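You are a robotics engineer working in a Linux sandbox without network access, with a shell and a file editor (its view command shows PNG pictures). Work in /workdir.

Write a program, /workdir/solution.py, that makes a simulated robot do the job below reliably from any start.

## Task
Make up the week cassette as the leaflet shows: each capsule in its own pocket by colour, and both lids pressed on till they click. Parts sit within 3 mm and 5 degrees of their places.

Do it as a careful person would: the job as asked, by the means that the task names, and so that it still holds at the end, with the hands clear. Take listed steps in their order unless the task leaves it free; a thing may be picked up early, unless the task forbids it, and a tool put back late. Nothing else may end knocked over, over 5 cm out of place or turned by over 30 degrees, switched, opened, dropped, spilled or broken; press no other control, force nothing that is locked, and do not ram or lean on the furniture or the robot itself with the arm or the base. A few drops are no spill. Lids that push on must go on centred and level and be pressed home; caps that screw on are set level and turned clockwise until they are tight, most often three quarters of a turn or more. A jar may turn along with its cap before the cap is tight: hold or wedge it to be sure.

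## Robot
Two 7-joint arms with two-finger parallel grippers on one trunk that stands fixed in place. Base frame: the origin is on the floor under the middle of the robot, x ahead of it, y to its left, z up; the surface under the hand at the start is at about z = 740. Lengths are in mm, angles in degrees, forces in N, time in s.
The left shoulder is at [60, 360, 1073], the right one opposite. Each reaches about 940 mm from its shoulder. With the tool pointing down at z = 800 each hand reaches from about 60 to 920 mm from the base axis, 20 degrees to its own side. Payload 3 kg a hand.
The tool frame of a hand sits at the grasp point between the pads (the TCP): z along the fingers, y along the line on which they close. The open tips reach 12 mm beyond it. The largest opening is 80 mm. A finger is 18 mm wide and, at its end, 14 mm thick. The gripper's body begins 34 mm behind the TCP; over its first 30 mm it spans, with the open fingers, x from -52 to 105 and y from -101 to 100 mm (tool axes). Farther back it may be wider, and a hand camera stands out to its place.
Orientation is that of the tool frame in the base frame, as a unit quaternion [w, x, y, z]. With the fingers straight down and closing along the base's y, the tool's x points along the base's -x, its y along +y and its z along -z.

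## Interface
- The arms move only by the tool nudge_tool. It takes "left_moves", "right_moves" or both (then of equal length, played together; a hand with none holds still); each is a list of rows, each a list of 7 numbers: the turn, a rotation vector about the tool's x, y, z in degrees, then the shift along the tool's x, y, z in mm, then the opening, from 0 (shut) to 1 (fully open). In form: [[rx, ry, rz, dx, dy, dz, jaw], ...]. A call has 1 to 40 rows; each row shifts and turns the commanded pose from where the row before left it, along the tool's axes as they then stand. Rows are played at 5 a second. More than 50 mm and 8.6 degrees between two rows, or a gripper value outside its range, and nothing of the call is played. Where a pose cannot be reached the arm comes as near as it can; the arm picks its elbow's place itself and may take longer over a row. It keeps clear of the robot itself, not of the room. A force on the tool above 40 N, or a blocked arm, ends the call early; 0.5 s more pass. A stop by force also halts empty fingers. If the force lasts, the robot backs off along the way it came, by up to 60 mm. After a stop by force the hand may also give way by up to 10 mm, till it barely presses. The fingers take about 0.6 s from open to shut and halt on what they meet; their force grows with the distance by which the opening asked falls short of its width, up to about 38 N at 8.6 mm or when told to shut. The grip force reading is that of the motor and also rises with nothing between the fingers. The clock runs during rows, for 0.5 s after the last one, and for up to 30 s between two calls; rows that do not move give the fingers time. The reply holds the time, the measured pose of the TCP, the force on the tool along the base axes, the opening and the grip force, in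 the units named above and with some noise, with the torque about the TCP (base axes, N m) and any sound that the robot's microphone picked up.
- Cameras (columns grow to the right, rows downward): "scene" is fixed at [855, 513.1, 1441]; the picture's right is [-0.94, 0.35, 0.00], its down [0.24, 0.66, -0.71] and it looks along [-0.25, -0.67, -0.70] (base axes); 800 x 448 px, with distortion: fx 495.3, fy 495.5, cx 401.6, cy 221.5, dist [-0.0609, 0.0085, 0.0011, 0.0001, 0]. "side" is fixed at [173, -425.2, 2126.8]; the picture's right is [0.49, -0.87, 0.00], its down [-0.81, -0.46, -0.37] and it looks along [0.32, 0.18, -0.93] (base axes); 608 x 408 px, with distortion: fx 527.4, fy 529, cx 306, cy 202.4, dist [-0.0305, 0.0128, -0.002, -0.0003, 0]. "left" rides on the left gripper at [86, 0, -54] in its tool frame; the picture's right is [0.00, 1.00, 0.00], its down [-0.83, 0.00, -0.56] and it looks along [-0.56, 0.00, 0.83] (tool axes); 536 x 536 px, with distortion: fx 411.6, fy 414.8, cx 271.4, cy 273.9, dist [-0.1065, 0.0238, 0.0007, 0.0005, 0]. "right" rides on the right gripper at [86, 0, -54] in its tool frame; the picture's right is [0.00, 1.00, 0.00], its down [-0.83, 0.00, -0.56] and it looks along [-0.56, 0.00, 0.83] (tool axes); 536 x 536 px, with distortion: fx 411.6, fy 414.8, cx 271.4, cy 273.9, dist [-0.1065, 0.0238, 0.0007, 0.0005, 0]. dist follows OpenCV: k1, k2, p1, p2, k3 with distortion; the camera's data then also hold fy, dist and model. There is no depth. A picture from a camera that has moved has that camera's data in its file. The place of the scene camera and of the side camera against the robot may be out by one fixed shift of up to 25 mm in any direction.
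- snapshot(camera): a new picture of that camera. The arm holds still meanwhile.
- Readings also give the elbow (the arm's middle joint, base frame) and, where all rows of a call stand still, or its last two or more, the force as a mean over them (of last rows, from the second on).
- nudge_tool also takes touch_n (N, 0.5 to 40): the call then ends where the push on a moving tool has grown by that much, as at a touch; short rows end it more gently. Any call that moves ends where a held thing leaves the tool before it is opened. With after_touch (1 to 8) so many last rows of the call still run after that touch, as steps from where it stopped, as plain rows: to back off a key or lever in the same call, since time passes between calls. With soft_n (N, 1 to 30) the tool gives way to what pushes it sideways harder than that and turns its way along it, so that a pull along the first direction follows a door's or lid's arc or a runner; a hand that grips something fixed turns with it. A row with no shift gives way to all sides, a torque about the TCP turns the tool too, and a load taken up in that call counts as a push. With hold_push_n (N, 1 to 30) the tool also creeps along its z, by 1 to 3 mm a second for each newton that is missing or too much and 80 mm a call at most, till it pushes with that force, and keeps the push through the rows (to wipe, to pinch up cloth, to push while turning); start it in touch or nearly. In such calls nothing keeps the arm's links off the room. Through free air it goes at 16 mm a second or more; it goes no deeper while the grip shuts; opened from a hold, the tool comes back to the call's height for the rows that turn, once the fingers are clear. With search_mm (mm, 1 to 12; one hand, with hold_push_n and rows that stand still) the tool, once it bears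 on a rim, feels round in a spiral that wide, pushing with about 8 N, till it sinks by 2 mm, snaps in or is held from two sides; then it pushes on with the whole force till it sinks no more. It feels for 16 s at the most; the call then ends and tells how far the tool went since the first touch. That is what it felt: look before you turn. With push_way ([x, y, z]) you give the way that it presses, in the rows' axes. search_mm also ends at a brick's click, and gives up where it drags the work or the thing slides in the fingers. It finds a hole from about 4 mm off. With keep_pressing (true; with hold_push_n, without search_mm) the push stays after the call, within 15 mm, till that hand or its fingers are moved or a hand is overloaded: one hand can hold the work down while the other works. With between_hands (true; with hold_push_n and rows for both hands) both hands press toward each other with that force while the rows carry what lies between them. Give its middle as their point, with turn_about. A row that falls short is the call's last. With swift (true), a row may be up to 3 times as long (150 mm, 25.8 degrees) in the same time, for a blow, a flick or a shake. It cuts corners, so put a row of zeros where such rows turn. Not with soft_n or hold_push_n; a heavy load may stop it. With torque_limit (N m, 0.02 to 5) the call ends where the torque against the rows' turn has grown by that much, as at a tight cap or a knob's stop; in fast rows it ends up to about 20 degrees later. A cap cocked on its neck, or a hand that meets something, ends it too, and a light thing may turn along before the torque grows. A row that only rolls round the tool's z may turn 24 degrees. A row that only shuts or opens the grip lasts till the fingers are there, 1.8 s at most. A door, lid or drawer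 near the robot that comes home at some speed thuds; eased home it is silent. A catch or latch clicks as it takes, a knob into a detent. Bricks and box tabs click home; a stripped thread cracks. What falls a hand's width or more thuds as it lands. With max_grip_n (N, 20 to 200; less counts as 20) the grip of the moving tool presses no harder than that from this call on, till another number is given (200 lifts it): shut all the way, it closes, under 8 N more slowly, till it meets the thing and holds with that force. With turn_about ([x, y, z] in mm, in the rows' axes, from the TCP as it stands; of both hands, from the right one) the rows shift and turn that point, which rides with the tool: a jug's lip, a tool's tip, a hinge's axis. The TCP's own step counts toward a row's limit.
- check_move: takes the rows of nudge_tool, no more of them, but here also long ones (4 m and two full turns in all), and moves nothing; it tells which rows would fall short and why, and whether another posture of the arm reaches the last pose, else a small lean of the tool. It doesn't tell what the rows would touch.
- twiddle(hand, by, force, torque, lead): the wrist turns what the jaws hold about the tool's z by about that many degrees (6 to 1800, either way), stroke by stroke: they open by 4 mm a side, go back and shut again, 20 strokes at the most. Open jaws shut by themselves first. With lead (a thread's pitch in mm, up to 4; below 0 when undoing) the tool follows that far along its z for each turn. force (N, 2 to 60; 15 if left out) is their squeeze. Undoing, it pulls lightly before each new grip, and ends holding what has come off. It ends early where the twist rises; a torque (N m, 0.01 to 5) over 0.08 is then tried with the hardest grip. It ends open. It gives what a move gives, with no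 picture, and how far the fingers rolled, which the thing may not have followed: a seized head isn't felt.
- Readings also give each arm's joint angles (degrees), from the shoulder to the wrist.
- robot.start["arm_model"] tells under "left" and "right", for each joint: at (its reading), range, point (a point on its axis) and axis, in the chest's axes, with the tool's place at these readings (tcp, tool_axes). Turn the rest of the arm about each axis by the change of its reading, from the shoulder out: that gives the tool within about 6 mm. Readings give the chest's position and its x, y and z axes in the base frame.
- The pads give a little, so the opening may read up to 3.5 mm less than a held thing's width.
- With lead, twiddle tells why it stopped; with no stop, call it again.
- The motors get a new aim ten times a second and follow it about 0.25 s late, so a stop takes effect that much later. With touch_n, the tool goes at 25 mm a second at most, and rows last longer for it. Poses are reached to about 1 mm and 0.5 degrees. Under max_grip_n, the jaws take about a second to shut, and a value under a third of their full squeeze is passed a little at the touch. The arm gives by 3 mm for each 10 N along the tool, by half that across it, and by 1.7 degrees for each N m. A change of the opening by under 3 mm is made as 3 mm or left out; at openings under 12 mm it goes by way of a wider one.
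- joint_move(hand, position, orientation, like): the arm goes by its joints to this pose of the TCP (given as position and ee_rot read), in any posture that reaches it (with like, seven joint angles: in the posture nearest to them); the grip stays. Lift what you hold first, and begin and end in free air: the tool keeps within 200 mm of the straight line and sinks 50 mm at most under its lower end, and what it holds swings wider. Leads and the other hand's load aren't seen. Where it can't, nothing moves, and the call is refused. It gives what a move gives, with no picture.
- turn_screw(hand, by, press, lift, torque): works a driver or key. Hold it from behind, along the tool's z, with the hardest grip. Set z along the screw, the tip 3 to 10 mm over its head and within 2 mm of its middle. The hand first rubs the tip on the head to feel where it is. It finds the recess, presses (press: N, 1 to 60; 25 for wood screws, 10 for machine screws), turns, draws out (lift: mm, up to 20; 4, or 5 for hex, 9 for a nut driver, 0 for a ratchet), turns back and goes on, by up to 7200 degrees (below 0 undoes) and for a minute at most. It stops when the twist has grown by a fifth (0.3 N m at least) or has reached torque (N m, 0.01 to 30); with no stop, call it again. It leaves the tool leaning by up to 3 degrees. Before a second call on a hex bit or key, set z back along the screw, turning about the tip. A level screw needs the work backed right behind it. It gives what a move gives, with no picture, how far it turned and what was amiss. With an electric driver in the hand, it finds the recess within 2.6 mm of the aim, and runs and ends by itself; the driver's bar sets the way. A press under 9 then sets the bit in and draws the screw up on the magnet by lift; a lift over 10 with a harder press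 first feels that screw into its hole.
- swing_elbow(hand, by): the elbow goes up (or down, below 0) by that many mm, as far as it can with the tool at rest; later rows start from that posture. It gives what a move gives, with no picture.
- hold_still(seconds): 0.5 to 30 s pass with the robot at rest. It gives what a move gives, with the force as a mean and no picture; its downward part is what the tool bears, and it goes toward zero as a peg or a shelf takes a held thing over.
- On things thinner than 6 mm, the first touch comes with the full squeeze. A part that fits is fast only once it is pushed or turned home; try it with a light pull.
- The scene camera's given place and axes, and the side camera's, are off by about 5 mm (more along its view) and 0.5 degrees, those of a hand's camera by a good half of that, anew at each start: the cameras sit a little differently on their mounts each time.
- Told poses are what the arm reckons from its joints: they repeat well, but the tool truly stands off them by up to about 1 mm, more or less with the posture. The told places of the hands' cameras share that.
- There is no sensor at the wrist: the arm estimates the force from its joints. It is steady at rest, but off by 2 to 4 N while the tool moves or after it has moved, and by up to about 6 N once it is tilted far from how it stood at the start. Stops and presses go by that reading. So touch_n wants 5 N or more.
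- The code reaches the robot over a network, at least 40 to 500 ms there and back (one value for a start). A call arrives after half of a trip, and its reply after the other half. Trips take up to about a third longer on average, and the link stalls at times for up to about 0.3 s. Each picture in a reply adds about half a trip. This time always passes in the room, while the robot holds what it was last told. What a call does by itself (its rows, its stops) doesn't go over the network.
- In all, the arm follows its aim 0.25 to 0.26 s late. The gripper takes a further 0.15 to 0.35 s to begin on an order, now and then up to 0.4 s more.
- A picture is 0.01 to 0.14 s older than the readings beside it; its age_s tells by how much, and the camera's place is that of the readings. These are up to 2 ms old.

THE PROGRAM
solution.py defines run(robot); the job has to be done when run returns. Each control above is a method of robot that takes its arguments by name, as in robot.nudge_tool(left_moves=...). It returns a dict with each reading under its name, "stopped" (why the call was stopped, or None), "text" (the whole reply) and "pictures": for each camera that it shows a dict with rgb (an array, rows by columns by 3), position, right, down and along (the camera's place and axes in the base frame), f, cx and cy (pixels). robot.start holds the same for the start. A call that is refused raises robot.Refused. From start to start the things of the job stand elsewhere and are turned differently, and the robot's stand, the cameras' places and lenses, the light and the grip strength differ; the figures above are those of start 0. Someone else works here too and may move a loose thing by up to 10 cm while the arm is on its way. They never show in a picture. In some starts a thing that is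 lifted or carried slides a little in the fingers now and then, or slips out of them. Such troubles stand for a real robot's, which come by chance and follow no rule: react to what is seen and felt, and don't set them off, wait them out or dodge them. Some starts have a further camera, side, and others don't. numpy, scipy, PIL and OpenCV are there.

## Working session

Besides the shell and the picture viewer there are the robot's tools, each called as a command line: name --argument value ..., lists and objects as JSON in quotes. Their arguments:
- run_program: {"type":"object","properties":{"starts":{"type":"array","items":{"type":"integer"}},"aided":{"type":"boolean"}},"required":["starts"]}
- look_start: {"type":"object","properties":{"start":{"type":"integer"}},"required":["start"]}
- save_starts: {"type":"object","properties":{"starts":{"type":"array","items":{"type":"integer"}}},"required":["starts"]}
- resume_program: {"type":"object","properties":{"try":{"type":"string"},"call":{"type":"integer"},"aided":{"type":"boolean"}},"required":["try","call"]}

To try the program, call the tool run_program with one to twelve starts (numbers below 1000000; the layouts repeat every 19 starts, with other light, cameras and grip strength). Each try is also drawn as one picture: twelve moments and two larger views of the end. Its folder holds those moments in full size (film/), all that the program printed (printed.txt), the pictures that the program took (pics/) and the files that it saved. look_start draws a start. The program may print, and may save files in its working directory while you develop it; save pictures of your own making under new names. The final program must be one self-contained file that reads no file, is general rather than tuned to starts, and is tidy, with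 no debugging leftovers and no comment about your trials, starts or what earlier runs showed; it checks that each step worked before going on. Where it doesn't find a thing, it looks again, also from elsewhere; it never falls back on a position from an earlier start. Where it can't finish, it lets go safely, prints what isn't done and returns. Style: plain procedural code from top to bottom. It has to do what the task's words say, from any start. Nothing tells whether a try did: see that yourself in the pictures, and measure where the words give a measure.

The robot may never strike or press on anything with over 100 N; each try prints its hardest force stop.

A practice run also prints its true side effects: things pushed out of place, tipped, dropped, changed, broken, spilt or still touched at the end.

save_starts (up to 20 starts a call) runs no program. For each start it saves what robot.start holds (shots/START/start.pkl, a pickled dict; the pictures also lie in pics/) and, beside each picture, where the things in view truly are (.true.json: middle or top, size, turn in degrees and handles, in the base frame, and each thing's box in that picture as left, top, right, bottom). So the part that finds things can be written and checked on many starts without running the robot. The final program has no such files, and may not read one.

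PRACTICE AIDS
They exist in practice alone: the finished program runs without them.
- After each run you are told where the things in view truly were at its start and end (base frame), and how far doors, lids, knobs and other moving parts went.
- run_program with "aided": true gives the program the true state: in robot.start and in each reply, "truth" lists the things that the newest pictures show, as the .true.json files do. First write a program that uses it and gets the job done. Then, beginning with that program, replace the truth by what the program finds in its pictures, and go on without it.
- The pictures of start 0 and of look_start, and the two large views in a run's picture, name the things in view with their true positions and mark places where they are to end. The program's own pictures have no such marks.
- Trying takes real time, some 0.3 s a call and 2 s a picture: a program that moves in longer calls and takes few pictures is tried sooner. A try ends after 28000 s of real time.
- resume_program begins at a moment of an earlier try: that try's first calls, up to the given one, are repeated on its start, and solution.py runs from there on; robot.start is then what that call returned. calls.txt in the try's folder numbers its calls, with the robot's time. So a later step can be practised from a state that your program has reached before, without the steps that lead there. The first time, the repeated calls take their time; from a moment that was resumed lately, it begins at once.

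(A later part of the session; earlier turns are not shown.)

run_program --starts '[3]' --aided true

```text
start 3: the program ran to its end; ended at 967 s after 520 calls; force stops 0; side effects: none; picture: runs/007_start3/film.png
truly, at the start (base frame, mm): week cassette middle [643.0, -177.0, 747.0], turned -100.0 degrees; morning strip middle [441.0, -377.0, 749.0], turned 88.0 degrees; moringa capsule middle [580.0, 119.0, 749.0], turned 0.0 degrees; beetroot capsule middle [700.0, 120.0, 749.0], turned 7.0 degrees; moringa capsule middle [486.0, 113.0, 745.0], turned -13.0 degrees; beetroot capsule middle [724.0, 69.0, 749.0], turned -59.0 degrees; moringa capsule middle [500.0, 13.0, 745.0], turned 49.0 degrees; calcium capsule middle [760.0, 120.0, 749.0], turned -7.0 degrees; calcium capsule middle [760.0, 70.0, 749.0], turned 7.0 degrees; evening strip middle [637.0, -501.0, 753.0], turned -92.0 degrees; black seed capsule middle [639.0, 169.0, 749.0], turned -7.0 degrees; calcium capsule middle [744.0, 176.0, 749.0], turned 156.0 degrees; black seed capsule middle [640.0, 119.0, 749.0], turned -7.0 degrees; beetroot capsule middle [683.0, 152.0, 749.0], turned -159.0 degrees; black seed capsule middle [655.0, 86.0, 749.0], turned 133.0 degrees; moringa capsule middle [602.0, 199.0, 749.0], turned -97.0 degrees
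truly, at the end (base frame, mm): week cassette middle [642.0, -176.0, 747.0], turned -100.0 degrees; morning strip middle [673.0, -177.0, 755.0], turned -100.0 degrees; moringa capsule middle [667.0, -203.0, 758.0], turned -11.0 degrees; beetroot capsule middle [671.0, -182.0, 758.0], turned -10.0 degrees; moringa capsule middle [486.0, 113.0, 745.0], turned -13.0 degrees; beetroot capsule middle [612.0, -171.0, 758.0], turned -11.0 degrees; moringa capsule middle [682.0, -117.0, 758.0], turned -10.0 degrees; calcium capsule middle [660.0, -247.0, 758.0], turned 169.0 degrees; calcium capsule middle [620.0, -128.0, 758.0], turned -10.0 degrees; evening strip middle [613.0, -167.0, 755.0], turned -100.0 degrees; black seed capsule middle [600.0, -235.0, 758.0], turned 170.0 degrees; calcium capsule middle [664.0, -225.0, 758.0], turned -11.0 degrees; black seed capsule middle [608.0, -191.0, 758.0], turned -11.0 degrees; beetroot capsule middle [680.0, -138.0, 758.0], turned 177.0 degrees; black seed capsule middle [615.0, -149.0, 758.0], turned 169.0 degrees; moringa capsule middle [675.0, -160.0, 758.0], turned 170.0 degrees
l-0.1,0.2) 0.93 0.68 T[642 -176 747 y-100 t0]
  in hand (-0.4 0.1 -8.5 y-0.1 l-0.2,-0.9) 0.92
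   #93 cassette (642.0 -176.3 754.5 y-100.5 l-0.3,0.1) 0.93 0.93 T[642 -176 747 y-100 t0]
  pocket evening 3 [82. 32. 30.] [76. 86. 96.] red (0.4 -0.0 -6.0 y-0.7 l-0.0,-0.4) 1.0 T[612 -171 758 y-11 t0]
=== pocket evening 4 719.1
   #94    #95 capsule left black (639.8 119.4 749.3 y173.5 l0.0,0.4) 1.0 T[640 119 749 y-7 t0]
  grasp (0.1 -0.0 8.6 y-180.0 l0.0,0.4) open 18.4 depth 3.8
settle 1.14 0.26
  held (-0.1 -0.2 -8.4 y-180.0 l-0.1,0.2) 8.9
   #96 cassette (641.4 -176.1 754.8 y-100.5 l-0.1,0.2) 0.98 0.64 T[642 -176 747 y-100 t0]
  in hand (0.8 0.2 -8.3 y0.5 l-0.1,-2.2) 0.98
   #97 cassette (641.5 -176.2 754.7 y-100.6 l-0.1,0.2) 0.94 0.89 T[642 -176 747 y-100 t0]
  pocket evening 4 [35. 30. 24.] [72. 81. 90.] black (0.6 -0.4 -6.0 y4.8 l0.0,0.1) 0.92 T[608 -191 758 y-11 t6]
=== pocket evening 5 749.7
   #98    #99    #100    #101    #102    #103    #104    #105    #106 parts (642.7 -176.6 754.6 y-100.1 l-0.1,-0.2) mat (668.8 93.4 748.0 y0.2 l-0.0,0.0) (777.6 -509.9 753.0 y88.4 l-0.0,1.7) (706.5 -508.3 754.1 y88.4 l-0.2,0.7)
capsules bla[639 169] gre[488 112]
   #107 capsule not there (487.6 112.5 744.7 y166.4 l-0.0,-0.0)
   #108    #109    #110    #111    #112    #113    #114    #115    #116 parts (642.2 -177.7 755.0 y-100.2 l-0.2,0.0) mat (668.6 92.5 747.9 y0.3 l0.0,0.0) (777.0 -510.1 753.0 y88.7 l0.2,1.1) (706.9 -507.7 753.0 y87.4 l-0.1,-0.8)
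capsules bla[639 168] gre[485 112]
   #117 capsule not there (485.2 112.4 744.7 y166.3 l0.0,0.0)
   #118    #119    #120    #121    #122    #123    #124    #125    #126 parts (642.5 -175.7 754.7 y-100.1 l-0.0,-0.1) mat (668.8 94.4 747.9 y0.2 l-0.0,0.0) (778.5 -507.0 751.6 y88.1 l-1.0,1.1) (706.8 -507.8 753.9 y88.4 l-0.1,0.8)
capsules bla[638 169] gre[486 114]
   #127 capsule not there (485.6 114.0 744.7 y166.9 l0.0,0.0)
=== pocket evening 6 933.2
   #128    #129 capsule right black (636.1 169.4 748.3 y-6.0 l0.3,2.3) 1.0 T[639 169 749 y-7 t0]
  grasp (-0.3 -0.0 8.6 y180.0 l0.0,-2.3) open 18.4 depth 3.8
  held (-0.3 -0.1 -9.1 y180.0 l0.3,-2.3) 8.9
   #130 cassette (641.9 -176.1 754.6 y-100.1 l-0.1,-0.1) 0.99 0.43 T[642 -176 747 y-100 t0]
  in hand (-1.5 -0.0 -9.3 y-0.1 l0.3,-2.0) 0.98
   #131 cassette (642.2 -177.0 754.9 y-100.2 l-0.3,-0.2) 0.94 0.68 T[642 -176 747 y-100 t0]
  pocket evening 6 [47. 42. 34.] [ 92. 108. 120.] black (-0.2 0.0 -6.0 y1.4 l-0.0,0.1) 0.98 T[600 -235 758 y170 t1]
Not done: evening pocket 6, the lids
```

```bash
cd /workdir && wc -l src/*.py && cat src/a_head.py src/b_geom.py src/c_view.py
```

```text
   31 src/a_head.py
   59 src/b_geom.py
  136 src/c_view.py
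  108 src/d_models.py
  219 src/e_search.py
  154 src/f_arms.py
  166 src/g_survey.py
  199 src/h_parts.py
  245 src/i_caps.py
   39 src/j_run.py
   19 src/z_debug.py
 1375 total
"""Make up the week cassette as the leaflet shows: strips, morning capsules, evening capsules, lids.

Lengths are in mm, angles in degrees, and a pose is a 4 x 4 matrix.  The frame of the cassette, the mat, a strip
or a lid lies in the middle of its top, with z up and x along it, away from the tab.  The frame of a capsule lies
in its middle, with x along it.  The frame of a hand lies at the grasp point, with z up the fingers, y along the
line on which they close and the camera on the side of -x.
"""
import cv2
import numpy as np
from scipy.spatial.transform import Rotation

TABLE = 740.0
WORK_AREA = (300, 950, -760, 480)
UP = np.array([0.0, 0.0, 1.0])

CASSETTE, STRIP, LID, MAT, SHEET = (96, 62), (80, 19), (83, 21.7), (140, 135), (210, 148.5)  # half sizes
CASSETTE_HEIGHT, STRIP_HEIGHT, LID_HEIGHT, HANDLE_HEIGHT = 14.0, 18.0, 7.5, 11.9
RIM_HEIGHT, RIM_WIDTH, MAT_FLOOR = 8.0, 4.0, 4.0
CAPSULE_RADIUS, CAPSULE_CORE = 4.7, 7.9
STRIP_SEAT, LID_SEAT, CAPSULE_SEAT = 10.0, 2.0, -6.0  # height of each over the top of what takes it
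ROWS = {"morning": 30.0, "evening": -30.0}
POCKETS = 22.0 * np.arange(-3, 4)
DRAWING_SCALE, DRAWING_PLACE = 0.718, 126.0  # the picture from above, right of the sheet's middle

TOOL_AXES = np.diag([-1.0, 1.0, -1.0, 1.0])
SIDES = {"left": 1, "right": -1}
FINGER_TIP, FINGER_WIDTH, FINGER_THICKNESS = 12.4, 18.0, 14.0
HAND_HULL = np.array([(x, side * y, 34.0) for x, y in ((32, 101), (-32, 101), (-105, 35), (52, 30)) for side in (1, -1)]
                     + [(x, y, -12.0) for x in (9, -9) for y in (30, -30)])
GRIP_FORCE = 20


# ---------------------------------------------------------------- poses

def pose(position=(0, 0, 0), yaw=0.0, lean=(0, 0)):
    """A pose turned by yaw about the vertical and then tipped by a level rotation vector."""
    matrix = np.eye(4)
    turn = Rotation.from_rotvec([lean[0], lean[1], 0], degrees=True) * Rotation.from_euler("z", yaw, degrees=True)
    matrix[:3, :3] = turn.as_matrix()
    matrix[:3, 3] = position
    return matrix


def lean_of(frame):
    axis = np.cross(UP, frame[:3, 2])
    size = np.linalg.norm(axis)
    return axis[:2] / max(size, 1e-9) * np.degrees(np.arctan2(size, frame[2, 2]))


def yaw_of(frame):
    level = pose(lean=-lean_of(frame)) @ frame
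    return np.degrees(np.arctan2(level[1, 0], level[0, 0]))


def wrap(angle, period=360.0):
    return (angle + period / 2) % period - period / 2


def shifted(frame, shift):
    """The frame moved along the base axes."""
    return pose(shift) @ frame


def carry(frame, points):
    return np.asarray(points, float) @ frame[:3, :3].T + frame[:3, 3]


def inverse(frame):
    return np.linalg.inv(frame)


def unit(vectors):
    return vectors / np.maximum(np.linalg.norm(vectors, axis=-1, keepdims=True), 1e-9)


def gap(first, second):
    """Distance and angle between two poses."""
    step = inverse(first) @ second
    return np.linalg.norm(step[:3, 3]), np.degrees(Rotation.from_matrix(step[:3, :3]).magnitude())


def grid(xs, ys, zs):
    return np.stack(np.meshgrid(xs, ys, zs, indexing="ij"), -1).reshape(-1, 3).astype(float)


def box_distance(frame, half, points):
    """How far points lie outside a thing's footprint, seen from above; below zero inside it."""
    excess = np.abs(carry(inverse(pose(frame[:3, 3], yaw_of(frame))), points)[..., :2]) - half
    return np.linalg.norm(np.maximum(excess, 0), axis=-1) + np.minimum(excess.max(axis=-1), 0)


# ---------------------------------------------------------------- pictures

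def camera_pose(picture):
    frame = pose(picture["position"])
    axes = np.column_stack([picture["right"], picture["down"], picture["along"]])
    frame[:3, :3] = Rotation.from_matrix(axes).as_matrix()
    return frame


def make_view(picture, hand, mount):
    """A hand camera's picture with its pose and a mask of the parts that may be used."""
    rgb = cv2.GaussianBlur(np.asarray(picture["rgb"], np.float32), (0, 0), 0.6) + 4
    lens = [[picture["f"], 0, picture["cx"]], [0, picture.get("fy", picture["f"]), picture["cy"]], [0, 0, 1]]
    return {"rgb": rgb, "hand": hand, "camera": hand @ mount, "lens": np.array(lens, float),
            "dist": np.array(picture.get("dist", np.zeros(5)), float),
            "free": np.pad(np.ones((rgb.shape[0] - 6, rgb.shape[1] - 6), np.uint8), 3)}


def project(view, points):
    local = carry(inverse(view["camera"]), points)
    depth = np.maximum(local[..., 2], 1.0)
    x, y = np.clip(local[..., 0] / depth, -3, 3), np.clip(local[..., 1] / depth, -3, 3)
    k1, k2, p1, p2, k3 = view["dist"]
    r2 = x * x + y * y
    scale = 1 + r2 * (k1 + r2 * (k2 + r2 * k3))
    bent = np.stack([x * scale + 2 * p1 * x * y + p2 * (r2 + 2 * x * x),
                     y * scale + p1 * (r2 + 2 * y * y) + 2 * p2 * x * y], -1)
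    return bent * np.diag(view["lens"])[:2] + view["lens"][:2, 2]


def rays(view, pixels):
    flat = cv2.undistortPoints(np.asarray(pixels, float).reshape(-1, 1, 2), view["lens"], view["dist"]).reshape(-1, 2)
    return unit(np.column_stack([flat, np.ones(len(flat))]) @ view["camera"][:3, :3].T)


def hiding(view, *bodies):
    """The view without the parts that these convex bodies cover."""
    free = view["free"].copy()
    for corners in bodies:
        cv2.fillConvexPoly(free, cv2.convexHull(np.round(project(view, corners)).astype(np.int32)), 0)
    return dict(view, free=free)


def hiding_fingers(view, opening):
    y = opening / 2 - 0.7
    pad = np.vstack([grid((-10, 10), (y, y + 16), (7.5, -9.5)), grid((-4, 4), (y, y + 16), -13)])
    shank = np.vstack([grid((-11, 11), (y + 7, y + 16), 5), grid((-14, 14), (y + 20, y + 45), 32)])
    return hiding(view, *[carry(view["hand"], part * (1, side, 1)) for part in (pad, shank) for side in (1, -1)])


def from_hand(view):
    """The view in the frame of the hand that took it."""
    return dict(view, hand=np.eye(4), camera=inverse(view["hand"]) @ view["camera"])


def sample(image, pixels, mode=cv2.INTER_LINEAR):
    """Values of an image at a table (rows x columns x 2) of pixel places."""
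    return cv2.remap(image, pixels.astype(np.float32), None, mode)


def is_free(view, pixels):
    return sample(view["free"], pixels[None], cv2.INTER_NEAREST)[0] > 0


# ---------------------------------------------------------------- fitting outlines to edges

def line(start, end, step=4.0):
    """Rows of point and direction along a straight edge."""
    start, end = np.array(start, float), np.array(end, float)
    count = max(1, round(np.linalg.norm(end - start) / step))
    points = start + (np.arange(count)[:, None] + 0.5) / count * (end - start)
    return np.hstack([points, np.tile(unit(end - start), (count, 1))])


def rectangle(x, y, z, half_x, half_y, corner, step=4.0):
    a, b = half_x - corner, half_y - corner
    return np.vstack([line((x - a, y + side * half_y, z), (x + a, y + side * half_y, z), step) for side in (1, -1)]
                     + [line((x + side * half_x, y - b, z), (x + side * half_x, y + b, z), step) for side in (1, -1)])


def find_edges(view, points, tangents, reach):
    """For each outline point: the pixels to the best edge within reach (mm), and how a shift in space alters that."""
    pixels = project(view, points)
    slopes = np.stack([project(view, points + 0.1 * axis) - pixels for axis in np.eye(3)], -1) / 0.1
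    along = unit(np.einsum("nij,nj->ni", slopes, tangents))
    across = np.column_stack([along[:, 1], -along[:, 0]])
    slope = np.einsum("ni,nij->nj", across, slopes)
    seen = is_free(view, pixels + 2 * across) & is_free(view, pixels - 2 * across)
    span = np.clip(reach * np.linalg.norm(slope, axis=1, keepdims=True), 1.5, 30)
    widest = span[seen].max(initial=1.5)
    steps = np.arange(-widest - 1.5, widest + 1.6, 0.5)
    path = pixels[:, None] + steps[None, :, None] * across[:, None]
    profile = sum(sample(view["rgb"], path + k * along[:, None], cv2.INTER_CUBIC) for k in (-2, -1, 0, 1, 2)) / 5
    strength = np.linalg.norm(profile[:, 4:] - profile[:, :-4], axis=2) / (profile.mean(axis=(1, 2))[:, None] + 8)
    before, middle, after = strength[:, :-2], strength[:, 1:-1], strength[:, 2:]
    offsets = steps[3:-3] + 0.25 * (before - after) / np.minimum(before - 2 * middle + after, -1e-9)
    peaks = (middle >= before) & (middle >= after) & (middle > 0.08) & (np.abs(offsets) <= span)
    peaks &= sample(view["free"], path[:, 3:-3], cv2.INTER_NEAREST) > 0
    best = np.argmax(peaks * np.sqrt(middle) * np.exp(-np.minimum((offsets / span) ** 2, 9)), axis=1)
    return offsets[np.arange(len(points)), best], slope, seen, seen & peaks.any(axis=1)


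def fit_outline(views, outline, start, spread, reaches):
    """Move a pose till its outline lies on the edges in the views.

    outline(eye) gives the edges that are seen from a camera at that place in the thing's frame; spread tells
    how far the pose may stand from the start along and about its own axes.  Returns the pose, the share of
    the visible outline that lies on an edge, and the share of the outline that is visible.
    """
    frame, moved = start, np.zeros(6)
    stiffness = np.diag(1 / np.square(spread))
    share = shown = 0.0
    for reach in reaches:
        rows, misses, visible, total = [], [], 0, 0
        for view in views:
            edges = outline(carry(inverse(frame), view["camera"][:3, 3]))
            offset, slope, seen, found = find_edges(view, carry(frame, edges[:, :3]), edges[:, 3:] @ frame[:3, :3].T, reach)
            scale = np.linalg.norm(slope[found], axis=1)
            slope = slope[found] @ frame[:3, :3] / scale[:, None]
            rows.append(np.hstack([slope, np.radians(np.cross(edges[found, :3], slope))]))
            misses.append(offset[found] / scale)
            visible, total = visible + seen.sum(), total + len(edges)
        rows, misses = np.vstack(rows), np.concatenate(misses)
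        if len(misses) < 8:
            return frame, 0.0, visible / total
        step = np.zeros(6)
        for width in np.geomspace(max(reach, 0.3), max(reach / 6, 0.3), 6):
            weights = 4 / (1 + np.square((misses - rows @ step) / width)) ** 2
            step = np.linalg.solve(rows.T * weights @ rows + stiffness, rows.T * weights @ misses - stiffness @ moved)
        change = pose(step[:3])
        change[:3, :3] = Rotation.from_rotvec(step[3:], degrees=True).as_matrix()
        frame, moved = frame @ change, moved + step
        share, shown = np.sum(np.abs(misses - rows @ step) < 0.7) / visible, visible / total
    return frame, share, shown
```

```bash
cd /workdir && cat src/d_models.py src/e_search.py
```

```text
# ---------------------------------------------------------------- outlines of the things

def pad_outline(opening):
    edges = []
    for side in (1, -1):
        flip = np.array([1, side, 1])
        y = opening / 2
        edges += [line(flip * (9, y + 1, 6.1), flip * (9, y + 7, 6.1), 1.0),
                  line(flip * (-9, y + 9.3, 5), flip * (-9, y + 9.3, -7), 1.0),
                  line(flip * (-9, y + 1.5, -8.55), flip * (-9, y + 8, -8.55), 1.0)]
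    return np.vstack(edges)


def beside(eye, edges):
    """How far the eye stands outside each side of a rectangle."""
    outward = np.sign(edges[:, :3]) * (1 - np.abs(edges[:, 3:])) * (1, 1, 0)
    return np.sum(outward * (eye - edges[:, :3]), axis=1)


def box_outline(eye, z, half_x, half_y, corner, depth, step=4.0):
    """The outer silhouette of a box; where one of its sides is seen broadly, that side's upper edge as well."""
    edges = rectangle(0, 0, z, half_x, half_y, corner, step)
    broad = depth * beside(eye, edges) / (eye[2] - z)
    silhouette = edges - np.outer(broad > 0, (0, 0, depth, 0, 0, 0))
    return np.vstack([silhouette[broad < 2.5], edges[broad >= 2.5]])


def seat_of(name):
    """A strip's pose in the frame of the cassette."""
    return pose((0, ROWS[name], STRIP_SEAT))


def cassette_outline(eye, seated=()):
    edges, strips = [box_outline(eye, 0, *CASSETTE, 8, CASSETTE_HEIGHT)], []
    for name, y in ROWS.items():
        if name in seated:
            seat = seat_of(name)[:3, 3]
            strips.append(strip_outline(eye - seat) + (*seat, 0, 0, 0))
        else:
            edges += [line((-78, y + side * 19.5, 0), (78, y + side * 19.5, 0)) for side in (1, -1)]
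            edges += [line((-80.3, y + side * 9, 0), (-80.3, y + side * 18, 0)) for side in (1, -1)]
            edges += [line((80.3, y - 18, 0), (80.3, y + 18, 0))]
    edges = np.vstack(edges)
    for name in seated:
        sight = edges[:, :3] + (eye - edges[:, :3]) * (STRIP_SEAT - edges[:, 2:3]) / (eye[2] - edges[:, 2:3])
        edges = edges[box_distance(seat_of(name), STRIP, sight) > 2]
    return np.vstack([edges] + strips)


def strip_outline(eye):
    return np.vstack([box_outline(eye, 0, *STRIP, 4, STRIP_SEAT)] + [rectangle(x, 0, 0, 8.4, 15.9, 4) for x in POCKETS])


def lid_outline(eye):
    skirt = rectangle(0, 0, 0, *LID, 5, 3.0)
    skirt[beside(eye, skirt) > 0, 2] = -LID_HEIGHT
    behind = skirt[:, :3] + (eye - skirt[:, :3]) * (HANDLE_HEIGHT / 2 / eye[2])
    clear = (np.abs(behind[:, 0]) > 26) | (np.abs(behind[:, 1]) > 14)
    return np.vstack([skirt[clear], box_outline(eye, HANDLE_HEIGHT, 16, 6, 1.5, HANDLE_HEIGHT, 2.0)])


def mat_outline(eye):
    edges = rectangle(0, 0, 0, *MAT, 16, 5.0)
    edges[beside(eye, edges) > 0, 2] = -RIM_HEIGHT
    return edges


def capsule_outline(eye):
    ahead = unit(eye)
    side = unit(np.cross(ahead, (1, 0, 0)))
    endwise = np.cross(side, ahead)
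    end = np.array([CAPSULE_CORE, 0, 0])
    edges = [line(sign * CAPSULE_RADIUS * side - end, sign * CAPSULE_RADIUS * side + end, 1.6) for sign in (1, -1)]
    angles = np.radians(np.linspace(-80, 80, 10))[:, None]
    for sign in (1, -1):
        points = sign * (end + CAPSULE_RADIUS * (np.cos(angles) * endwise + np.sin(angles) * side))
        edges.append(np.hstack([points, np.cos(angles) * side - np.sin(angles) * endwise]))
    return np.vstack(edges)


def drawing_outline(eye):
    """The filled strips as the leaflet draws them from above."""
    edges = [rectangle(0, y, 0, *STRIP, 4) for y in ROWS.values()]
    return np.vstack(edges + [rectangle(x, y, 0, CAPSULE_RADIUS, 12.5, 3) for x in POCKETS for y in ROWS.values()])


def find_mount(pictures, told, opening):
    """The true place of a hand camera on its gripper, from where its pictures show the dark finger pads."""
    views = [make_view(picture, np.eye(4), told) for picture in pictures]
    edges = pad_outline(opening)
    light = np.mean([np.log(view["rgb"].mean(axis=2) + 8) for view in views], axis=0)
    pixels = project(views[0], edges[:, :3])
    along = unit(project(views[0], edges[:, :3] + 0.1 * edges[:, 3:]) - pixels)
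    outward = np.column_stack([along[:, 1], -along[:, 0]])
    middles = project(views[0], np.sign(edges[:, 1:2]) * (0, opening / 2 + 4, 0))
    outward *= np.sign(np.sum(outward * (pixels - middles), axis=1, keepdims=True))
    shifts = grid(np.arange(-10, 10.1, 0.5), np.arange(-10, 10.1, 0.5), np.arange(-17, 17.1, 1.0)) @ told[:3, :3].T
    contrast = []
    for part in np.array_split(shifts, 16):
        places = project(views[0], edges[None, ::2, :3] + part[:, None])
        step = sample(light, places + 2.5 * outward[::2]) - sample(light, places - 2.5 * outward[::2])
        contrast.append(np.clip(step, -0.5, 0.5).mean(axis=1))
    shift = shifts[np.argmax(np.concatenate(contrast))]
    lens = pose(told[:3, 3])
    edges[:, :3] -= told[:3, 3]
    found, share, _ = fit_outline(views, lambda eye: edges, shifted(lens, shift), [3] * 3 + [0.1] * 3, (1.0, 0.6, 0.5))
    return lens @ inverse(found) @ told, share

# ---------------------------------------------------------------- searching the table

def plane_points(area, step, z):
    x, y = np.meshgrid(np.arange(area[0], area[1], step), np.arange(area[2], area[3], step))
    return np.stack([x, y, np.full(x.shape, z)], -1)


def edge_field(views, points, faint):
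    """The directions of the edges on a plane, as vectors of twice their angle, blended from all views."""
    field, total = np.zeros(points.shape[:2] + (2,), np.float32), np.full(points.shape[:2], 1e-9, np.float32)
    for view in views:
        pixels = project(view, points)
        flat = cv2.GaussianBlur(np.log(sample(view["rgb"], pixels) + 8), (0, 0), 0.6)
        dx, dy = cv2.Sobel(flat, cv2.CV_32F, 1, 0) / 4, cv2.Sobel(flat, cv2.CV_32F, 0, 1) / 4
        xx, yy, xy = (dx * dx).sum(axis=2), (dy * dy).sum(axis=2), (dx * dy).sum(axis=2)
        weight = cv2.erode(sample(view["free"], pixels, cv2.INTER_NEAREST), np.ones((5, 5), np.uint8))
        weight = weight * (200 / np.linalg.norm(points - view["camera"][:3, 3], axis=2)) ** 6
        field += np.dstack([xx - yy, 2 * xy]) * (weight / (xx + yy + faint ** 2))[..., None]
        total += weight
    return cv2.GaussianBlur(field / total[..., None], (0, 0), 0.7)


def search(views, outline, z, area, step, turn_step, least, faint=0.2):
    """Level poses at height z at which an outline matches the edges in the views, the best first."""
    points = plane_points(area, step, z)
    field = edge_field(views, points, faint)
    edges = outline(1e5 * UP)
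    edges = edges[np.abs(edges[:, 2]) < 8]
    half = int(np.linalg.norm(edges[:, :2], axis=1).max() / step) + 2
    best, yaws = np.zeros(field.shape[:2], np.float32), np.zeros(field.shape[:2])
    for yaw in np.arange(0, 180, turn_step):
        cells = np.round(carry(pose(yaw=yaw), edges[:, :3]) / step).astype(int) + half
        doubled = 2 * (np.arctan2(edges[:, 4], edges[:, 3]) + np.radians(yaw + 90))
        score = 0
        for channel, values in enumerate((np.cos(doubled), np.sin(doubled))):
            kernel = np.zeros((2 * half + 1, 2 * half + 1), np.float32)
            np.add.at(kernel, (cells[:, 1], cells[:, 0]), values / len(edges))
            score = score + cv2.filter2D(field[..., channel], -1, kernel, borderType=cv2.BORDER_CONSTANT)
        yaws[score > best] = yaw
        best = np.maximum(best, score)
    peaks = np.argwhere((best > least) & (best == cv2.dilate(best, np.ones((9, 9), np.uint8))))
    peaks = sorted(map(tuple, peaks), key=lambda cell: -best[cell])
    return [pose(points[cell], yaws[cell]) for cell in peaks]


def colour_at(views, points):
    """The median colour at some points in space, in the view that shows them best; None if none does."""
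    for view in sorted(views, key=lambda view: np.linalg.norm(view["camera"][:3, 3] - points.mean(axis=0))):
        pixels = project(view, points)
        seen = is_free(view, pixels)
        if seen.mean() > 0.5:
            return np.median(sample(view["rgb"], pixels[seen][None])[0], axis=0)
    return None


def strip_colour(views, frame):
    """Whose colour a strip or a bay at this pose has: the morning's yellow or the evening's blue."""
    colour = colour_at(views, carry(frame, grid(POCKETS[1:] - 11, (-8, 0, 8), 0)))
    if colour is None:
        return None
    return "morning" if np.log(colour[0] / colour[2]) > 0.3 else "evening"


def capsule_colour(colour, ground):
    red, green, blue = np.log(colour)
    if red - green > 0.33:
        return "red"
    if 2 * green - red - blue > 0.38:
        return "green" if green > red else None
    if abs(red - blue) > 0.5:
        return None
    return "black" if np.log(colour.mean() / ground.mean()) < -0.25 else "white"


def has_tab(view, strip):
    """Whether the end of a strip that lies toward -x in this frame has the tab; None where it is not seen."""
    top = colour_at([view], carry(strip, grid((-78, -77), np.arange(-12, 13, 3), 0)))
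    tab, *flanks = [colour_at([view], carry(strip, grid((-86, -85, -84), y + np.arange(-2, 3), -13))) for y in (0, 13, -13)]
    if any(colour is None for colour in (top, tab, *flanks)):
        return None
    warmth = [np.log(colour[0] / colour[2]) for colour in (top, tab, np.mean(flanks, axis=0))]
    LOG('tab', np.array(warmth))  #DBG
    return abs(warmth[1] - warmth[0]) < abs(warmth[1] - warmth[2]) or (warmth[1] - warmth[2]) / (warmth[0] - warmth[2]) > 0.4


def find_cassette(views, area, seated):
    def outline(eye):
        return cassette_outline(eye, seated)

    for guess in search(views, cassette_outline, TABLE + CASSETTE_HEIGHT, area, 1.5, 3, 0.2)[:4]:
        bays = [strip_colour(views, guess @ pose((0, y, 0))) for y in ROWS.values()]
        if set(bays) == set(ROWS):
            guess = guess if bays[0] == "morning" else guess @ pose(yaw=180)
            frame, share, _ = fit_outline(views, outline, guess, (5, 5, 1, 0.1, 0.1, 3), (5, 3, 2, 1.5))
            if share > 0.4:
                return frame
    return None


def find_strips(views, area):
    strips = {}
    for guess in search(views, strip_outline, TABLE + STRIP_HEIGHT + 2, area, 1.5, 3, 0.45)[:8]:
        name = strip_colour(views, guess)
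        if name and name not in strips:
            frame, share, _ = fit_outline(views, strip_outline, guess, (3, 3, 3, 0.5, 0.5, 3), (3, 2, 1.5))
            if share > 0.4:
                strips[name] = frame
    return strips


def find_lids(views, area, taken):
    """Up to two lids that do not lie where one of the taken footprints is."""
    lids = []
    for guess in search(views, lid_outline, TABLE + LID_HEIGHT + 3, area, 1.5, 3, 0.4, 0.12):
        body = carry(guess, grid((-50, 0, 50), 0, 0))
        if len(lids) < 2 and all(box_distance(frame, half, body).min() > 12
                                 for frame, half in taken + [(lid, LID) for lid in lids]):
            frame, share, _ = fit_outline(views, lid_outline, guess, (3, 3, 3, 0.5, 0.5, 3), (4, 2, 1.5))
            if share > 0.4:
                lids.append(frame)
    return lids


def hue_only(views):
    """The views with their shading taken out."""
    return [dict(view, rgb=100 * view["rgb"] / view["rgb"].mean(axis=2, keepdims=True)) for view in views]


def find_mat(views, area):
    views = hue_only(views)
    for guess in search(views, mat_outline, TABLE + RIM_HEIGHT, area, 2.0, 1.5, 0.3, 0.1)[:1]:
        frame, share, _ = fit_outline(views, mat_outline, guess, (5, 5, 0.1, 0.02, 0.02, 2), (8, 4, 2))
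        if share > 0.3:
            return frame
    return None


def judge_capsule(view, frame):
    """The colour of the capsule at this pose; None unless it stands out from the ground on every side."""
    rim = capsule_outline(carry(inverse(frame), view["camera"][:3, 3]))[:, :3]
    axis = np.clip(rim, -CAPSULE_CORE, CAPSULE_CORE) * (1, 0, 0)
    inner, outer = (project(view, carry(frame, axis + scale * (rim - axis))) for scale in (0.6, 1.5))
    if not is_free(view, outer).all():
        return None
    inside, outside = (sample(view["rgb"], pixels[None])[0] for pixels in (inner, outer))
    colour, ground = np.median(inside, axis=0), np.median(outside, axis=0)
    contrast = (np.log(outside / colour) @ unit(np.log(ground / colour))).reshape(4, -1)
    sides, ends = np.median(contrast[:2], axis=1), np.median(contrast[2:, 2:-2], axis=1)
    if np.median(contrast) < 0.25 or sides.min() < 0.05 or ends.min() < 0.4 * np.median(contrast):
        return None
    return capsule_colour(colour, ground)


def find_capsules(view, area, z):
    """The capsules that one view shows near height z, each with its pose, its colour and that view."""
    capsules = []
    for guess in search([view], capsule_outline, z, area, 1.0, 15, 0.4)[:40]:
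        if all(np.linalg.norm(guess[:2, 3] - other["pose"][:2, 3]) > 9 for other in capsules):
            frame, share, _ = fit_outline([view], capsule_outline, guess, (3, 3, 0.1, 0.01, 0.1, 15), (3, 2, 1.5))
            colour = judge_capsule(view, frame) if share > 0.5 else None
            if colour:
                capsules.append({"pose": frame, "colour": colour, "view": view})
    return capsules


def find_sheet(first, second):
    """The leaflet's plane, from two views: origin on the table, x to the reader's right, y up the sheet."""
    sift = cv2.SIFT_create(2500)
    found = [sift.detectAndCompute(np.clip(view["rgb"].mean(axis=2), 0, 255).astype(np.uint8), view["free"])
             for view in (first, second)]
    if min(len(keys) for keys, _ in found) < 40:
        return None
    pairs = [a for a, b in cv2.BFMatcher().knnMatch(found[0][1], found[1][1], k=2) if a.distance < 0.8 * b.distance]
    if len(pairs) < 40:
        return None
    u = rays(first, [found[0][0][pair.queryIdx].pt for pair in pairs])
    v = rays(second, [found[1][0][pair.trainIdx].pt for pair in pairs])
    base, normal = second["camera"][:3, 3] - first["camera"][:3, 3], np.cross(u, v)
    depth = np.sum(np.cross(base, v) * normal, axis=1) / np.maximum(np.sum(normal * normal, axis=1), 1e-9)
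    points = first["camera"][:3, 3] + depth[:, None] * u
    points = points[(np.abs(unit(normal) @ base) < 3) & (depth > 100) & (depth < 700) & (points[:, 2] > TABLE + 30)]
    if len(points) < 30:
        return None
    trios = points[np.random.default_rng(0).integers(len(points), size=(300, 3))]
    normals = np.cross(trios[:, 1] - trios[:, 0], trios[:, 2] - trios[:, 0])
    near = np.abs(np.einsum("tpi,ti->tp", points - trios[:, :1], normals)) < 2 * np.linalg.norm(normals, axis=1)[:, None]
    points = points[near[np.argmax(near.sum(axis=1))]]
    if len(points) < 30:
        return None
    middle = points.mean(axis=0)
    facing = np.linalg.svd(points - middle, full_matrices=False)[2][2]
    facing *= np.sign(facing @ (first["camera"][:3, 3] - middle))
    right = unit(np.cross(UP, facing))
    upward = np.cross(facing, right)
    sheet = pose(middle - upward * (middle[2] - TABLE) / upward[2])
    sheet[:3, :3] = np.column_stack([right, upward, facing])
    return sheet


def read_drawing(views, sheet):
    """The middle of the sheet's foot, and the colours of both rows from the tab on, as its picture from above shows."""
    flat = []
    for view in views:
        camera = inverse(sheet) @ view["camera"]
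        camera[:3, 3] /= DRAWING_SCALE
        flat.append(dict(view, camera=camera))
    for guess in search(flat, drawing_outline, 0, (-480, 480, 0, 420), 1.5, 180, 0.5)[:1]:
        plan = {}
        for name, y in ROWS.items():
            row = guess @ pose((0, y, 0))
            ground = colour_at(flat, carry(row, grid(POCKETS[1:] - 11, (-8, 0, 8), 0)))
            colours = [colour_at(flat, carry(row, grid(x + np.arange(-1, 2), np.arange(-8, 9, 2), 0))) for x in POCKETS]
            if strip_colour(flat, row) != name or any(colour is None for colour in colours):
                return None
            plan[name] = [capsule_colour(colour, ground) for colour in colours]
        if all(None not in row for row in plan.values()):
            return sheet @ pose((guess[0, 3] * DRAWING_SCALE - DRAWING_PLACE, 0, 0)), plan
    return None
```

```bash
cd /workdir && cat src/f_arms.py src/g_survey.py
```

```text
# ---------------------------------------------------------------- arms

def hand_pose(work, hand):
    w, x, y, z = work["reading"][hand + "_ee_rot"]
    frame = pose(work["reading"][hand + "_position"])
    frame[:3, :3] = Rotation.from_quat([x, y, z, w]).as_matrix()
    return frame @ TOOL_AXES


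def grip_width(work, hand):
    return work["reading"][hand + "_width"]


def outward(work, hand, frame):
    """The level direction from an arm's shoulder to a place."""
    return unit((frame[:3, 3] - work["shoulder"][hand]) * (1, 1, 0))


def easy_yaw(work, hand, frame):
    """The hand's yaw at which its wrist stands in the middle of its range."""
    x, y, _ = outward(work, hand, frame)
    return np.degrees(np.arctan2(y, x)) - 45 * SIDES[hand]


def sheet_gap(work, frame):
    """How far a hand at this pose keeps from the leaflet."""
    if work["sheet"] is None:
        return np.inf
    hull = carry(inverse(work["sheet"]) @ frame, HAND_HULL)
    return np.min(np.maximum(hull[:, 2], np.abs(hull[:, 0]) - SHEET[0] - 20))


def strain(work, hand, frame):
    """How awkward a pose is for an arm: 0 when easy, infinite when out of reach or too near the leaflet."""
    wrist = frame[:3, 3] + 207 * frame[:3, 2] - 88 * outward(work, hand, frame)
    stretch = np.linalg.norm(wrist - work["shoulder"][hand])
    twist = abs(wrap(yaw_of(frame) - easy_yaw(work, hand, frame)))
    room = sheet_gap(work, frame)
    if stretch > 712 or room < 8:
        return np.inf
    return (max(0, stretch - 685) / 8 + twist / 200 + max(0, twist - 140) ** 2 / 30 + max(0, 25 - room) / 6
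            + np.linalg.norm(lean_of(frame)) / 4)


def leanings(work, hand, frame):
    """Ways to tip the fingers outward, which adds reach and takes the hand back from the leaflet."""
    return [angle * np.cross(outward(work, hand, frame), UP)[:2] for angle in (0, 6, 12, 20)]


def play(work, hand, rows, **options):
    """Play rows of turn and shift, with the fingers as they were last told.  Returns why it stopped, or None."""
    rows = [[*map(float, row), work["opening"][hand] / 80] for row in rows]
    for first in range(0, len(rows), 40):
        work["reading"] = work["robot"].nudge_tool(**{hand + "_moves": rows[first:first + 40]}, **options)
        if work["reading"]["stopped"]:
            LOG('stopped', hand, work["reading"]["stopped"], PS(hand_pose(work, hand)))  #DBG
            break
    return work["reading"]["stopped"]


def row_between(first, second):
    step = inverse(first @ TOOL_AXES) @ second @ TOOL_AXES
    return [*Rotation.from_matrix(step[:3, :3]).as_rotvec(degrees=True), *step[:3, 3]]


def move(work, hand, *goals, step=35.0):
    """Go through the poses in straight lines, turning the way that the wrist allows and keeping off the leaflet."""
    here = last = hand_pose(work, hand)
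    expected = easy_yaw(work, hand, here) + SIDES[hand] * (work["reading"][hand + "_joint angles"][6] + 45)
    yaw = expected + wrap(yaw_of(here) - expected)
    rows = []
    for goal in goals:
        turn, tip = wrap(yaw_of(goal) - yaw), lean_of(goal) - lean_of(here)
        if abs(turn) > 15:
            turn = easy_yaw(work, hand, goal) + wrap(yaw_of(goal) - easy_yaw(work, hand, goal)) - yaw
        shift = goal[:3, 3] - here[:3, 3]
        count = int(max(np.linalg.norm(shift) / step, (abs(turn) + np.linalg.norm(tip)) / 8)) + 1
        for part in np.arange(1, count + 1) / count:
            frame = pose(here[:3, 3] + part * shift, yaw + part * turn, lean_of(here) + part * tip)
            if sheet_gap(work, frame) < 7:
                frame = shifted(frame, (7 - sheet_gap(work, frame)) * work["sheet"][:3, 2])
            rows.append(row_between(last, frame))
            last = frame
        rows.append([0] * 6)
        here, yaw = goal, yaw + turn
    stopped = play(work, hand, rows)
    if gap(hand_pose(work, hand), goals[-1])[0] > 4: LOG('off goal', hand, PS(goals[-1]), PS(hand_pose(work, hand)), work["reading"][hand + "_joint angles"])  #DBG
    return not stopped


def settle(work, hand, goal, within):
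    """Correct the hand's pose till it is within so many mm of the goal.  Tells whether it came near."""
    for _ in range(4):
        distance, angle = gap(hand_pose(work, hand), goal)
        if distance < within and angle < 0.6 * within:
            return True
        if not move(work, hand, goal):
            return False
    distance, angle = gap(hand_pose(work, hand), goal)
    LOG('settle', round(distance, 2), round(angle, 2))  #DBG
    return distance < within + 1.5 and angle < within + 0.5


def raised(frame, height):
    return shifted(frame, height * UP)


def rise(work, hand, z):
    """Go straight up to that height, if the hand is lower."""
    here = hand_pose(work, hand)
    return here[2, 3] > z - 2 or move(work, hand, raised(here, z - here[2, 3]), step=15.0)


def travel(work, hand, goal):
    """Take an empty hand to a pose by way of a height at which it passes over everything."""
    other = "left" if hand == "right" else "right"
    if work["busy"] == other:
        park(work, other)
    work["busy"] = hand
    rise(work, hand, TABLE + 70)
    if goal[2, 3] < TABLE + 70:
        return move(work, hand, raised(goal, TABLE + 70 - goal[2, 3]), goal)
    return move(work, hand, goal)


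def park(work, hand):
    rise(work, hand, TABLE + 130)
    move(work, hand, pose((470, 500 * SIDES[hand], TABLE + 210)))
    work["busy"] = None


def lower(work, hand, depth, careful, force=8):
    """Go down by depth, the last part of it slowly, and stop at a touch.  Tells whether there was one."""
    down = (hand_pose(work, hand) @ TOOL_AXES)[:3, :3].T @ -UP
    rows = []
    for length, step in ((depth - careful, 4.0), (min(depth, careful), 1.3)):
        count = int(np.ceil(max(length, 0) / step))
        rows += [[0, 0, 0, *(down * length / max(count, 1))]] * count
    return bool(rows) and bool(play(work, hand, rows, touch_n=force))


def set_fingers(work, hand, opening):
    work["opening"][hand] = opening
    play(work, hand, [[0] * 6] * 3, max_grip_n=GRIP_FORCE)
    return grip_width(work, hand)


def look(work, hand):
    picture = work["robot"].snapshot(camera=hand)["pictures"][hand]
    view = make_view(picture, camera_pose(picture) @ inverse(work["told"][hand]), work["mount"][hand])
    KEEP(work, hand, picture, view)  #DBG
    return dict(hiding_fingers(view, grip_width(work, hand)), whole=view["free"])


# ---------------------------------------------------------------- keeping track of the things

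def area_around(point, half):
    return (max(point[0] - half, WORK_AREA[0] - 60), point[0] + half, point[1] - half, point[1] + half)


def overhead(work, hand, point, height, yaw=0.0):
    """A pose from which the camera looks steeply down on a point, drawn in to where the arm reaches."""
    frame = pose((point[0], point[1], TABLE + height), yaw) @ pose(lean=(0, 15))
    for _ in range(60):
        if strain(work, hand, frame) < 8:
            break
        frame = shifted(frame, -10 * outward(work, hand, frame))
    return frame


def look_around(work, hand, point, round_number):
    """Three views of the surroundings of a point; later rounds look from other sides."""
    views = []
    yaw = (0, -50, 50)[round_number % 3]
    for offset in ((-60, 90), (-60, -90), (60, 0)):
        travel(work, hand, overhead(work, hand, carry(pose(point, yaw), (*offset, 0)), 225, yaw))
        views.append(look(work, hand))
    return views


def survey(work, round_number):
    """Views of the whole table; the first ones also tell how each camera sits on its hand."""
    views = []
    shift, yaw = ((0, 0), (35, -25), (-35, 25))[round_number % 3]
    for hand, places in (("left", ((450, 260), (680, 280), (640, 120))),
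                         ("right", ((450, -560), (680, -560), (680, -290), (680, -20), (450, -20), (450, -290)))):
        pictures, mounts = [], []
        work["opening"][hand] = 80
        for x, y in places:
            travel(work, hand, overhead(work, hand, (x, y + shift), 225, yaw))
            play(work, hand, [[0] * 6])
            pictures.append(work["robot"].snapshot(camera=hand)["pictures"][hand])
            mounts.append(inverse(hand_pose(work, hand)) @ camera_pose(pictures[-1]))
        if hand not in work["mount"]:
            told = pose(np.mean([mount[:3, 3] for mount in mounts], axis=0))
            told[:3, :3] = Rotation.from_matrix([mount[:3, :3] for mount in mounts]).mean().as_matrix()
            mount, share = find_mount(pictures, told, grip_width(work, hand))
            LOG('mount', hand, (mount - told)[:3, 3], share)  #DBG
            if share < 0.7:
                continue
            work["told"][hand], work["mount"][hand] = told, mount
        for picture in pictures:
            view = make_view(picture, camera_pose(picture) @ inverse(work["told"][hand]), work["mount"][hand])
            KEEP(work, hand, picture, view)  #DBG
            views.append(hiding_fingers(view, grip_width(work, hand)))
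    return views


def read_leaflet(work):
    for middle in (-170, -280, -60):
        views = []
        for y in (middle + 60, middle - 60):
            travel(work, "right", pose((690, y, TABLE + 250), lean=(0, -20)))
            views.append(look(work, "right"))
        sheet = find_sheet(*views)
        found = None if sheet is None else read_drawing(views, sheet)
        if found:
            work["sheet"], work["plan"] = found
            LOG('leaflet', work["sheet"][:2, 3], work["plan"])  #DBG
            return True
    return False


def footprints(work, lids=True):
    """Pose and half size of the cassette and of the loose strips and lids."""
    things = [(strip, (STRIP[0] + 8, STRIP[1])) for strip in work["strips"].values()]
    things += [(lid, LID) for lid in work["lids"] if lids]
    return things + ([] if work["cassette"] is None else [(work["cassette"], CASSETTE)])


def note_parts(work, views, area):
    """Take note of the cassette, the mat and the loose strips and lids that these views show."""
    for key, found in (("cassette", find_cassette(views, area, work["seated"])), ("mat", find_mat(views, area))):
        if found is not None:
            work[key] = found
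    if len(work["seated"]) < len(ROWS):
        work["strips"].update({name: strip for name, strip in find_strips(views, area).items()
                               if name not in work["seated"]})
    if len(work["closed"]) < len(ROWS):
        lids = find_lids(views, area, footprints(work, lids=False))
        lids += [old for old in work["lids"] if all(box_distance(lid, LID, old[:3, 3]) > 10 for lid in lids)]
        work["lids"] = lids[:len(ROWS) - len(work["closed"])]
    LOG('parts', PS(work["cassette"]), 'mat', PS(work["mat"]), *[k[0] + PS(s) for k, s in work["strips"].items()], *map(PS, work["lids"]))  #DBG


def floor_under(work, point):
    on_mat = work["mat"] is not None and box_distance(work["mat"], MAT, point) < 0
    return TABLE + MAT_FLOOR * on_mat


def shows_clearly(view, point):
    ring = point + rectangle(0, 0, 0, 18, 18, 4, 8.0)[:, :3]
    return unit(view["camera"][:3, 3] - point)[2] > 0.77 and is_free(view, project(view, ring)).all()


def note_capsules(work, views):
    """Bring the list of loose capsules up to date with what these views show."""
    seen = []
    for view in views:
        eye = view["camera"][:3, 3]
        middle = eye + view["camera"][:3, 2] * (TABLE - eye[2]) / view["camera"][2, 2]
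        area = area_around(middle, 0.85 * (eye[2] - TABLE))
        for capsule in find_capsules(view, area, TABLE + 7):
            place = capsule["pose"][:3, 3]
            printed = work["sheet"] is not None and carry(inverse(work["sheet"]), place)[2] < 5
            if not printed and all(box_distance(frame, half, place) > 2 for frame, half in footprints(work)):
                place += (place - eye) * (floor_under(work, place) + CAPSULE_RADIUS - place[2]) / (place[2] - eye[2])
                seen.append((np.linalg.norm(place - eye), capsule))
    older = [old for old in work["capsules"] if not any(shows_clearly(view, old["pose"][:3, 3]) for view in views)]
    work["capsules"] = []
    for capsule in [capsule for _, capsule in sorted(seen, key=lambda pair: pair[0])] + older:
        if all(np.linalg.norm(capsule["pose"][:2, 3] - other["pose"][:2, 3]) > 8.5 for other in work["capsules"]):
            work["capsules"].append(capsule)


def track_cassette(work, views):
    """Refit the cassette where it was last seen.  False if these views don't show it there."""
    def outline(eye):
        return cassette_outline(eye, work["seated"])

    frame, share, shown = fit_outline(views, outline, work["cassette"], (3, 3, 0.7, 0.2, 0.2, 2), (4, 2, 1.2, 1))
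    LOG('cassette', PS(frame), round(share, 2), round(shown, 2), TRUE(work, 'cassette', frame))  #DBG
    if share < 0.55 or shown < 0.1:
        return False
    work["cassette"] = pose(frame[:3, 3], yaw_of(frame))
    return True


def find_cassette_again(work, hand, held=None):
    """Look for the cassette around its last place; held: the corners of what the hand holds, in its frame."""
    for round_number in range(3):
        views = look_around(work, hand, work["cassette"][:3, 3], round_number)
        if held is not None:
            views = [hiding(view, carry(view["hand"], held)) for view in views]
        frame = find_cassette(views, area_around(work["cassette"][:3, 3], 280), work["seated"])
        LOG('cassette again', PS(frame))  #DBG
        if frame is not None:
            work["cassette"] = pose(frame[:3, 3], yaw_of(frame))
            return True
    return False


def take_stock(work, round_number):
    """Survey the table.  Tells whether all that is still needed was seen."""
    views = survey(work, round_number)
    if len(work["mount"]) < len(SIDES):
        return False
    if work["plan"] is None and not read_leaflet(work):
        return False
    note_parts(work, views, WORK_AREA)
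    note_capsules(work, views)
    LOG('capsules', *[c["colour"][0:3] + str(c["pose"][:2, 3].round().astype(int)) for c in work["capsules"]])  #DBG
    wanted = [colour for name in ROWS for index, colour in enumerate(work["plan"][name])
              if (name, index) not in work["filled"]]
    loose = [capsule["colour"] for capsule in work["capsules"]]
    return (work["cassette"] is not None and work["mat"] is not None
            and len(work["strips"]) + len(work["seated"]) == len(work["lids"]) + len(work["closed"]) == len(ROWS)
            and all(loose.count(colour) >= wanted.count(colour) for colour in wanted))
```

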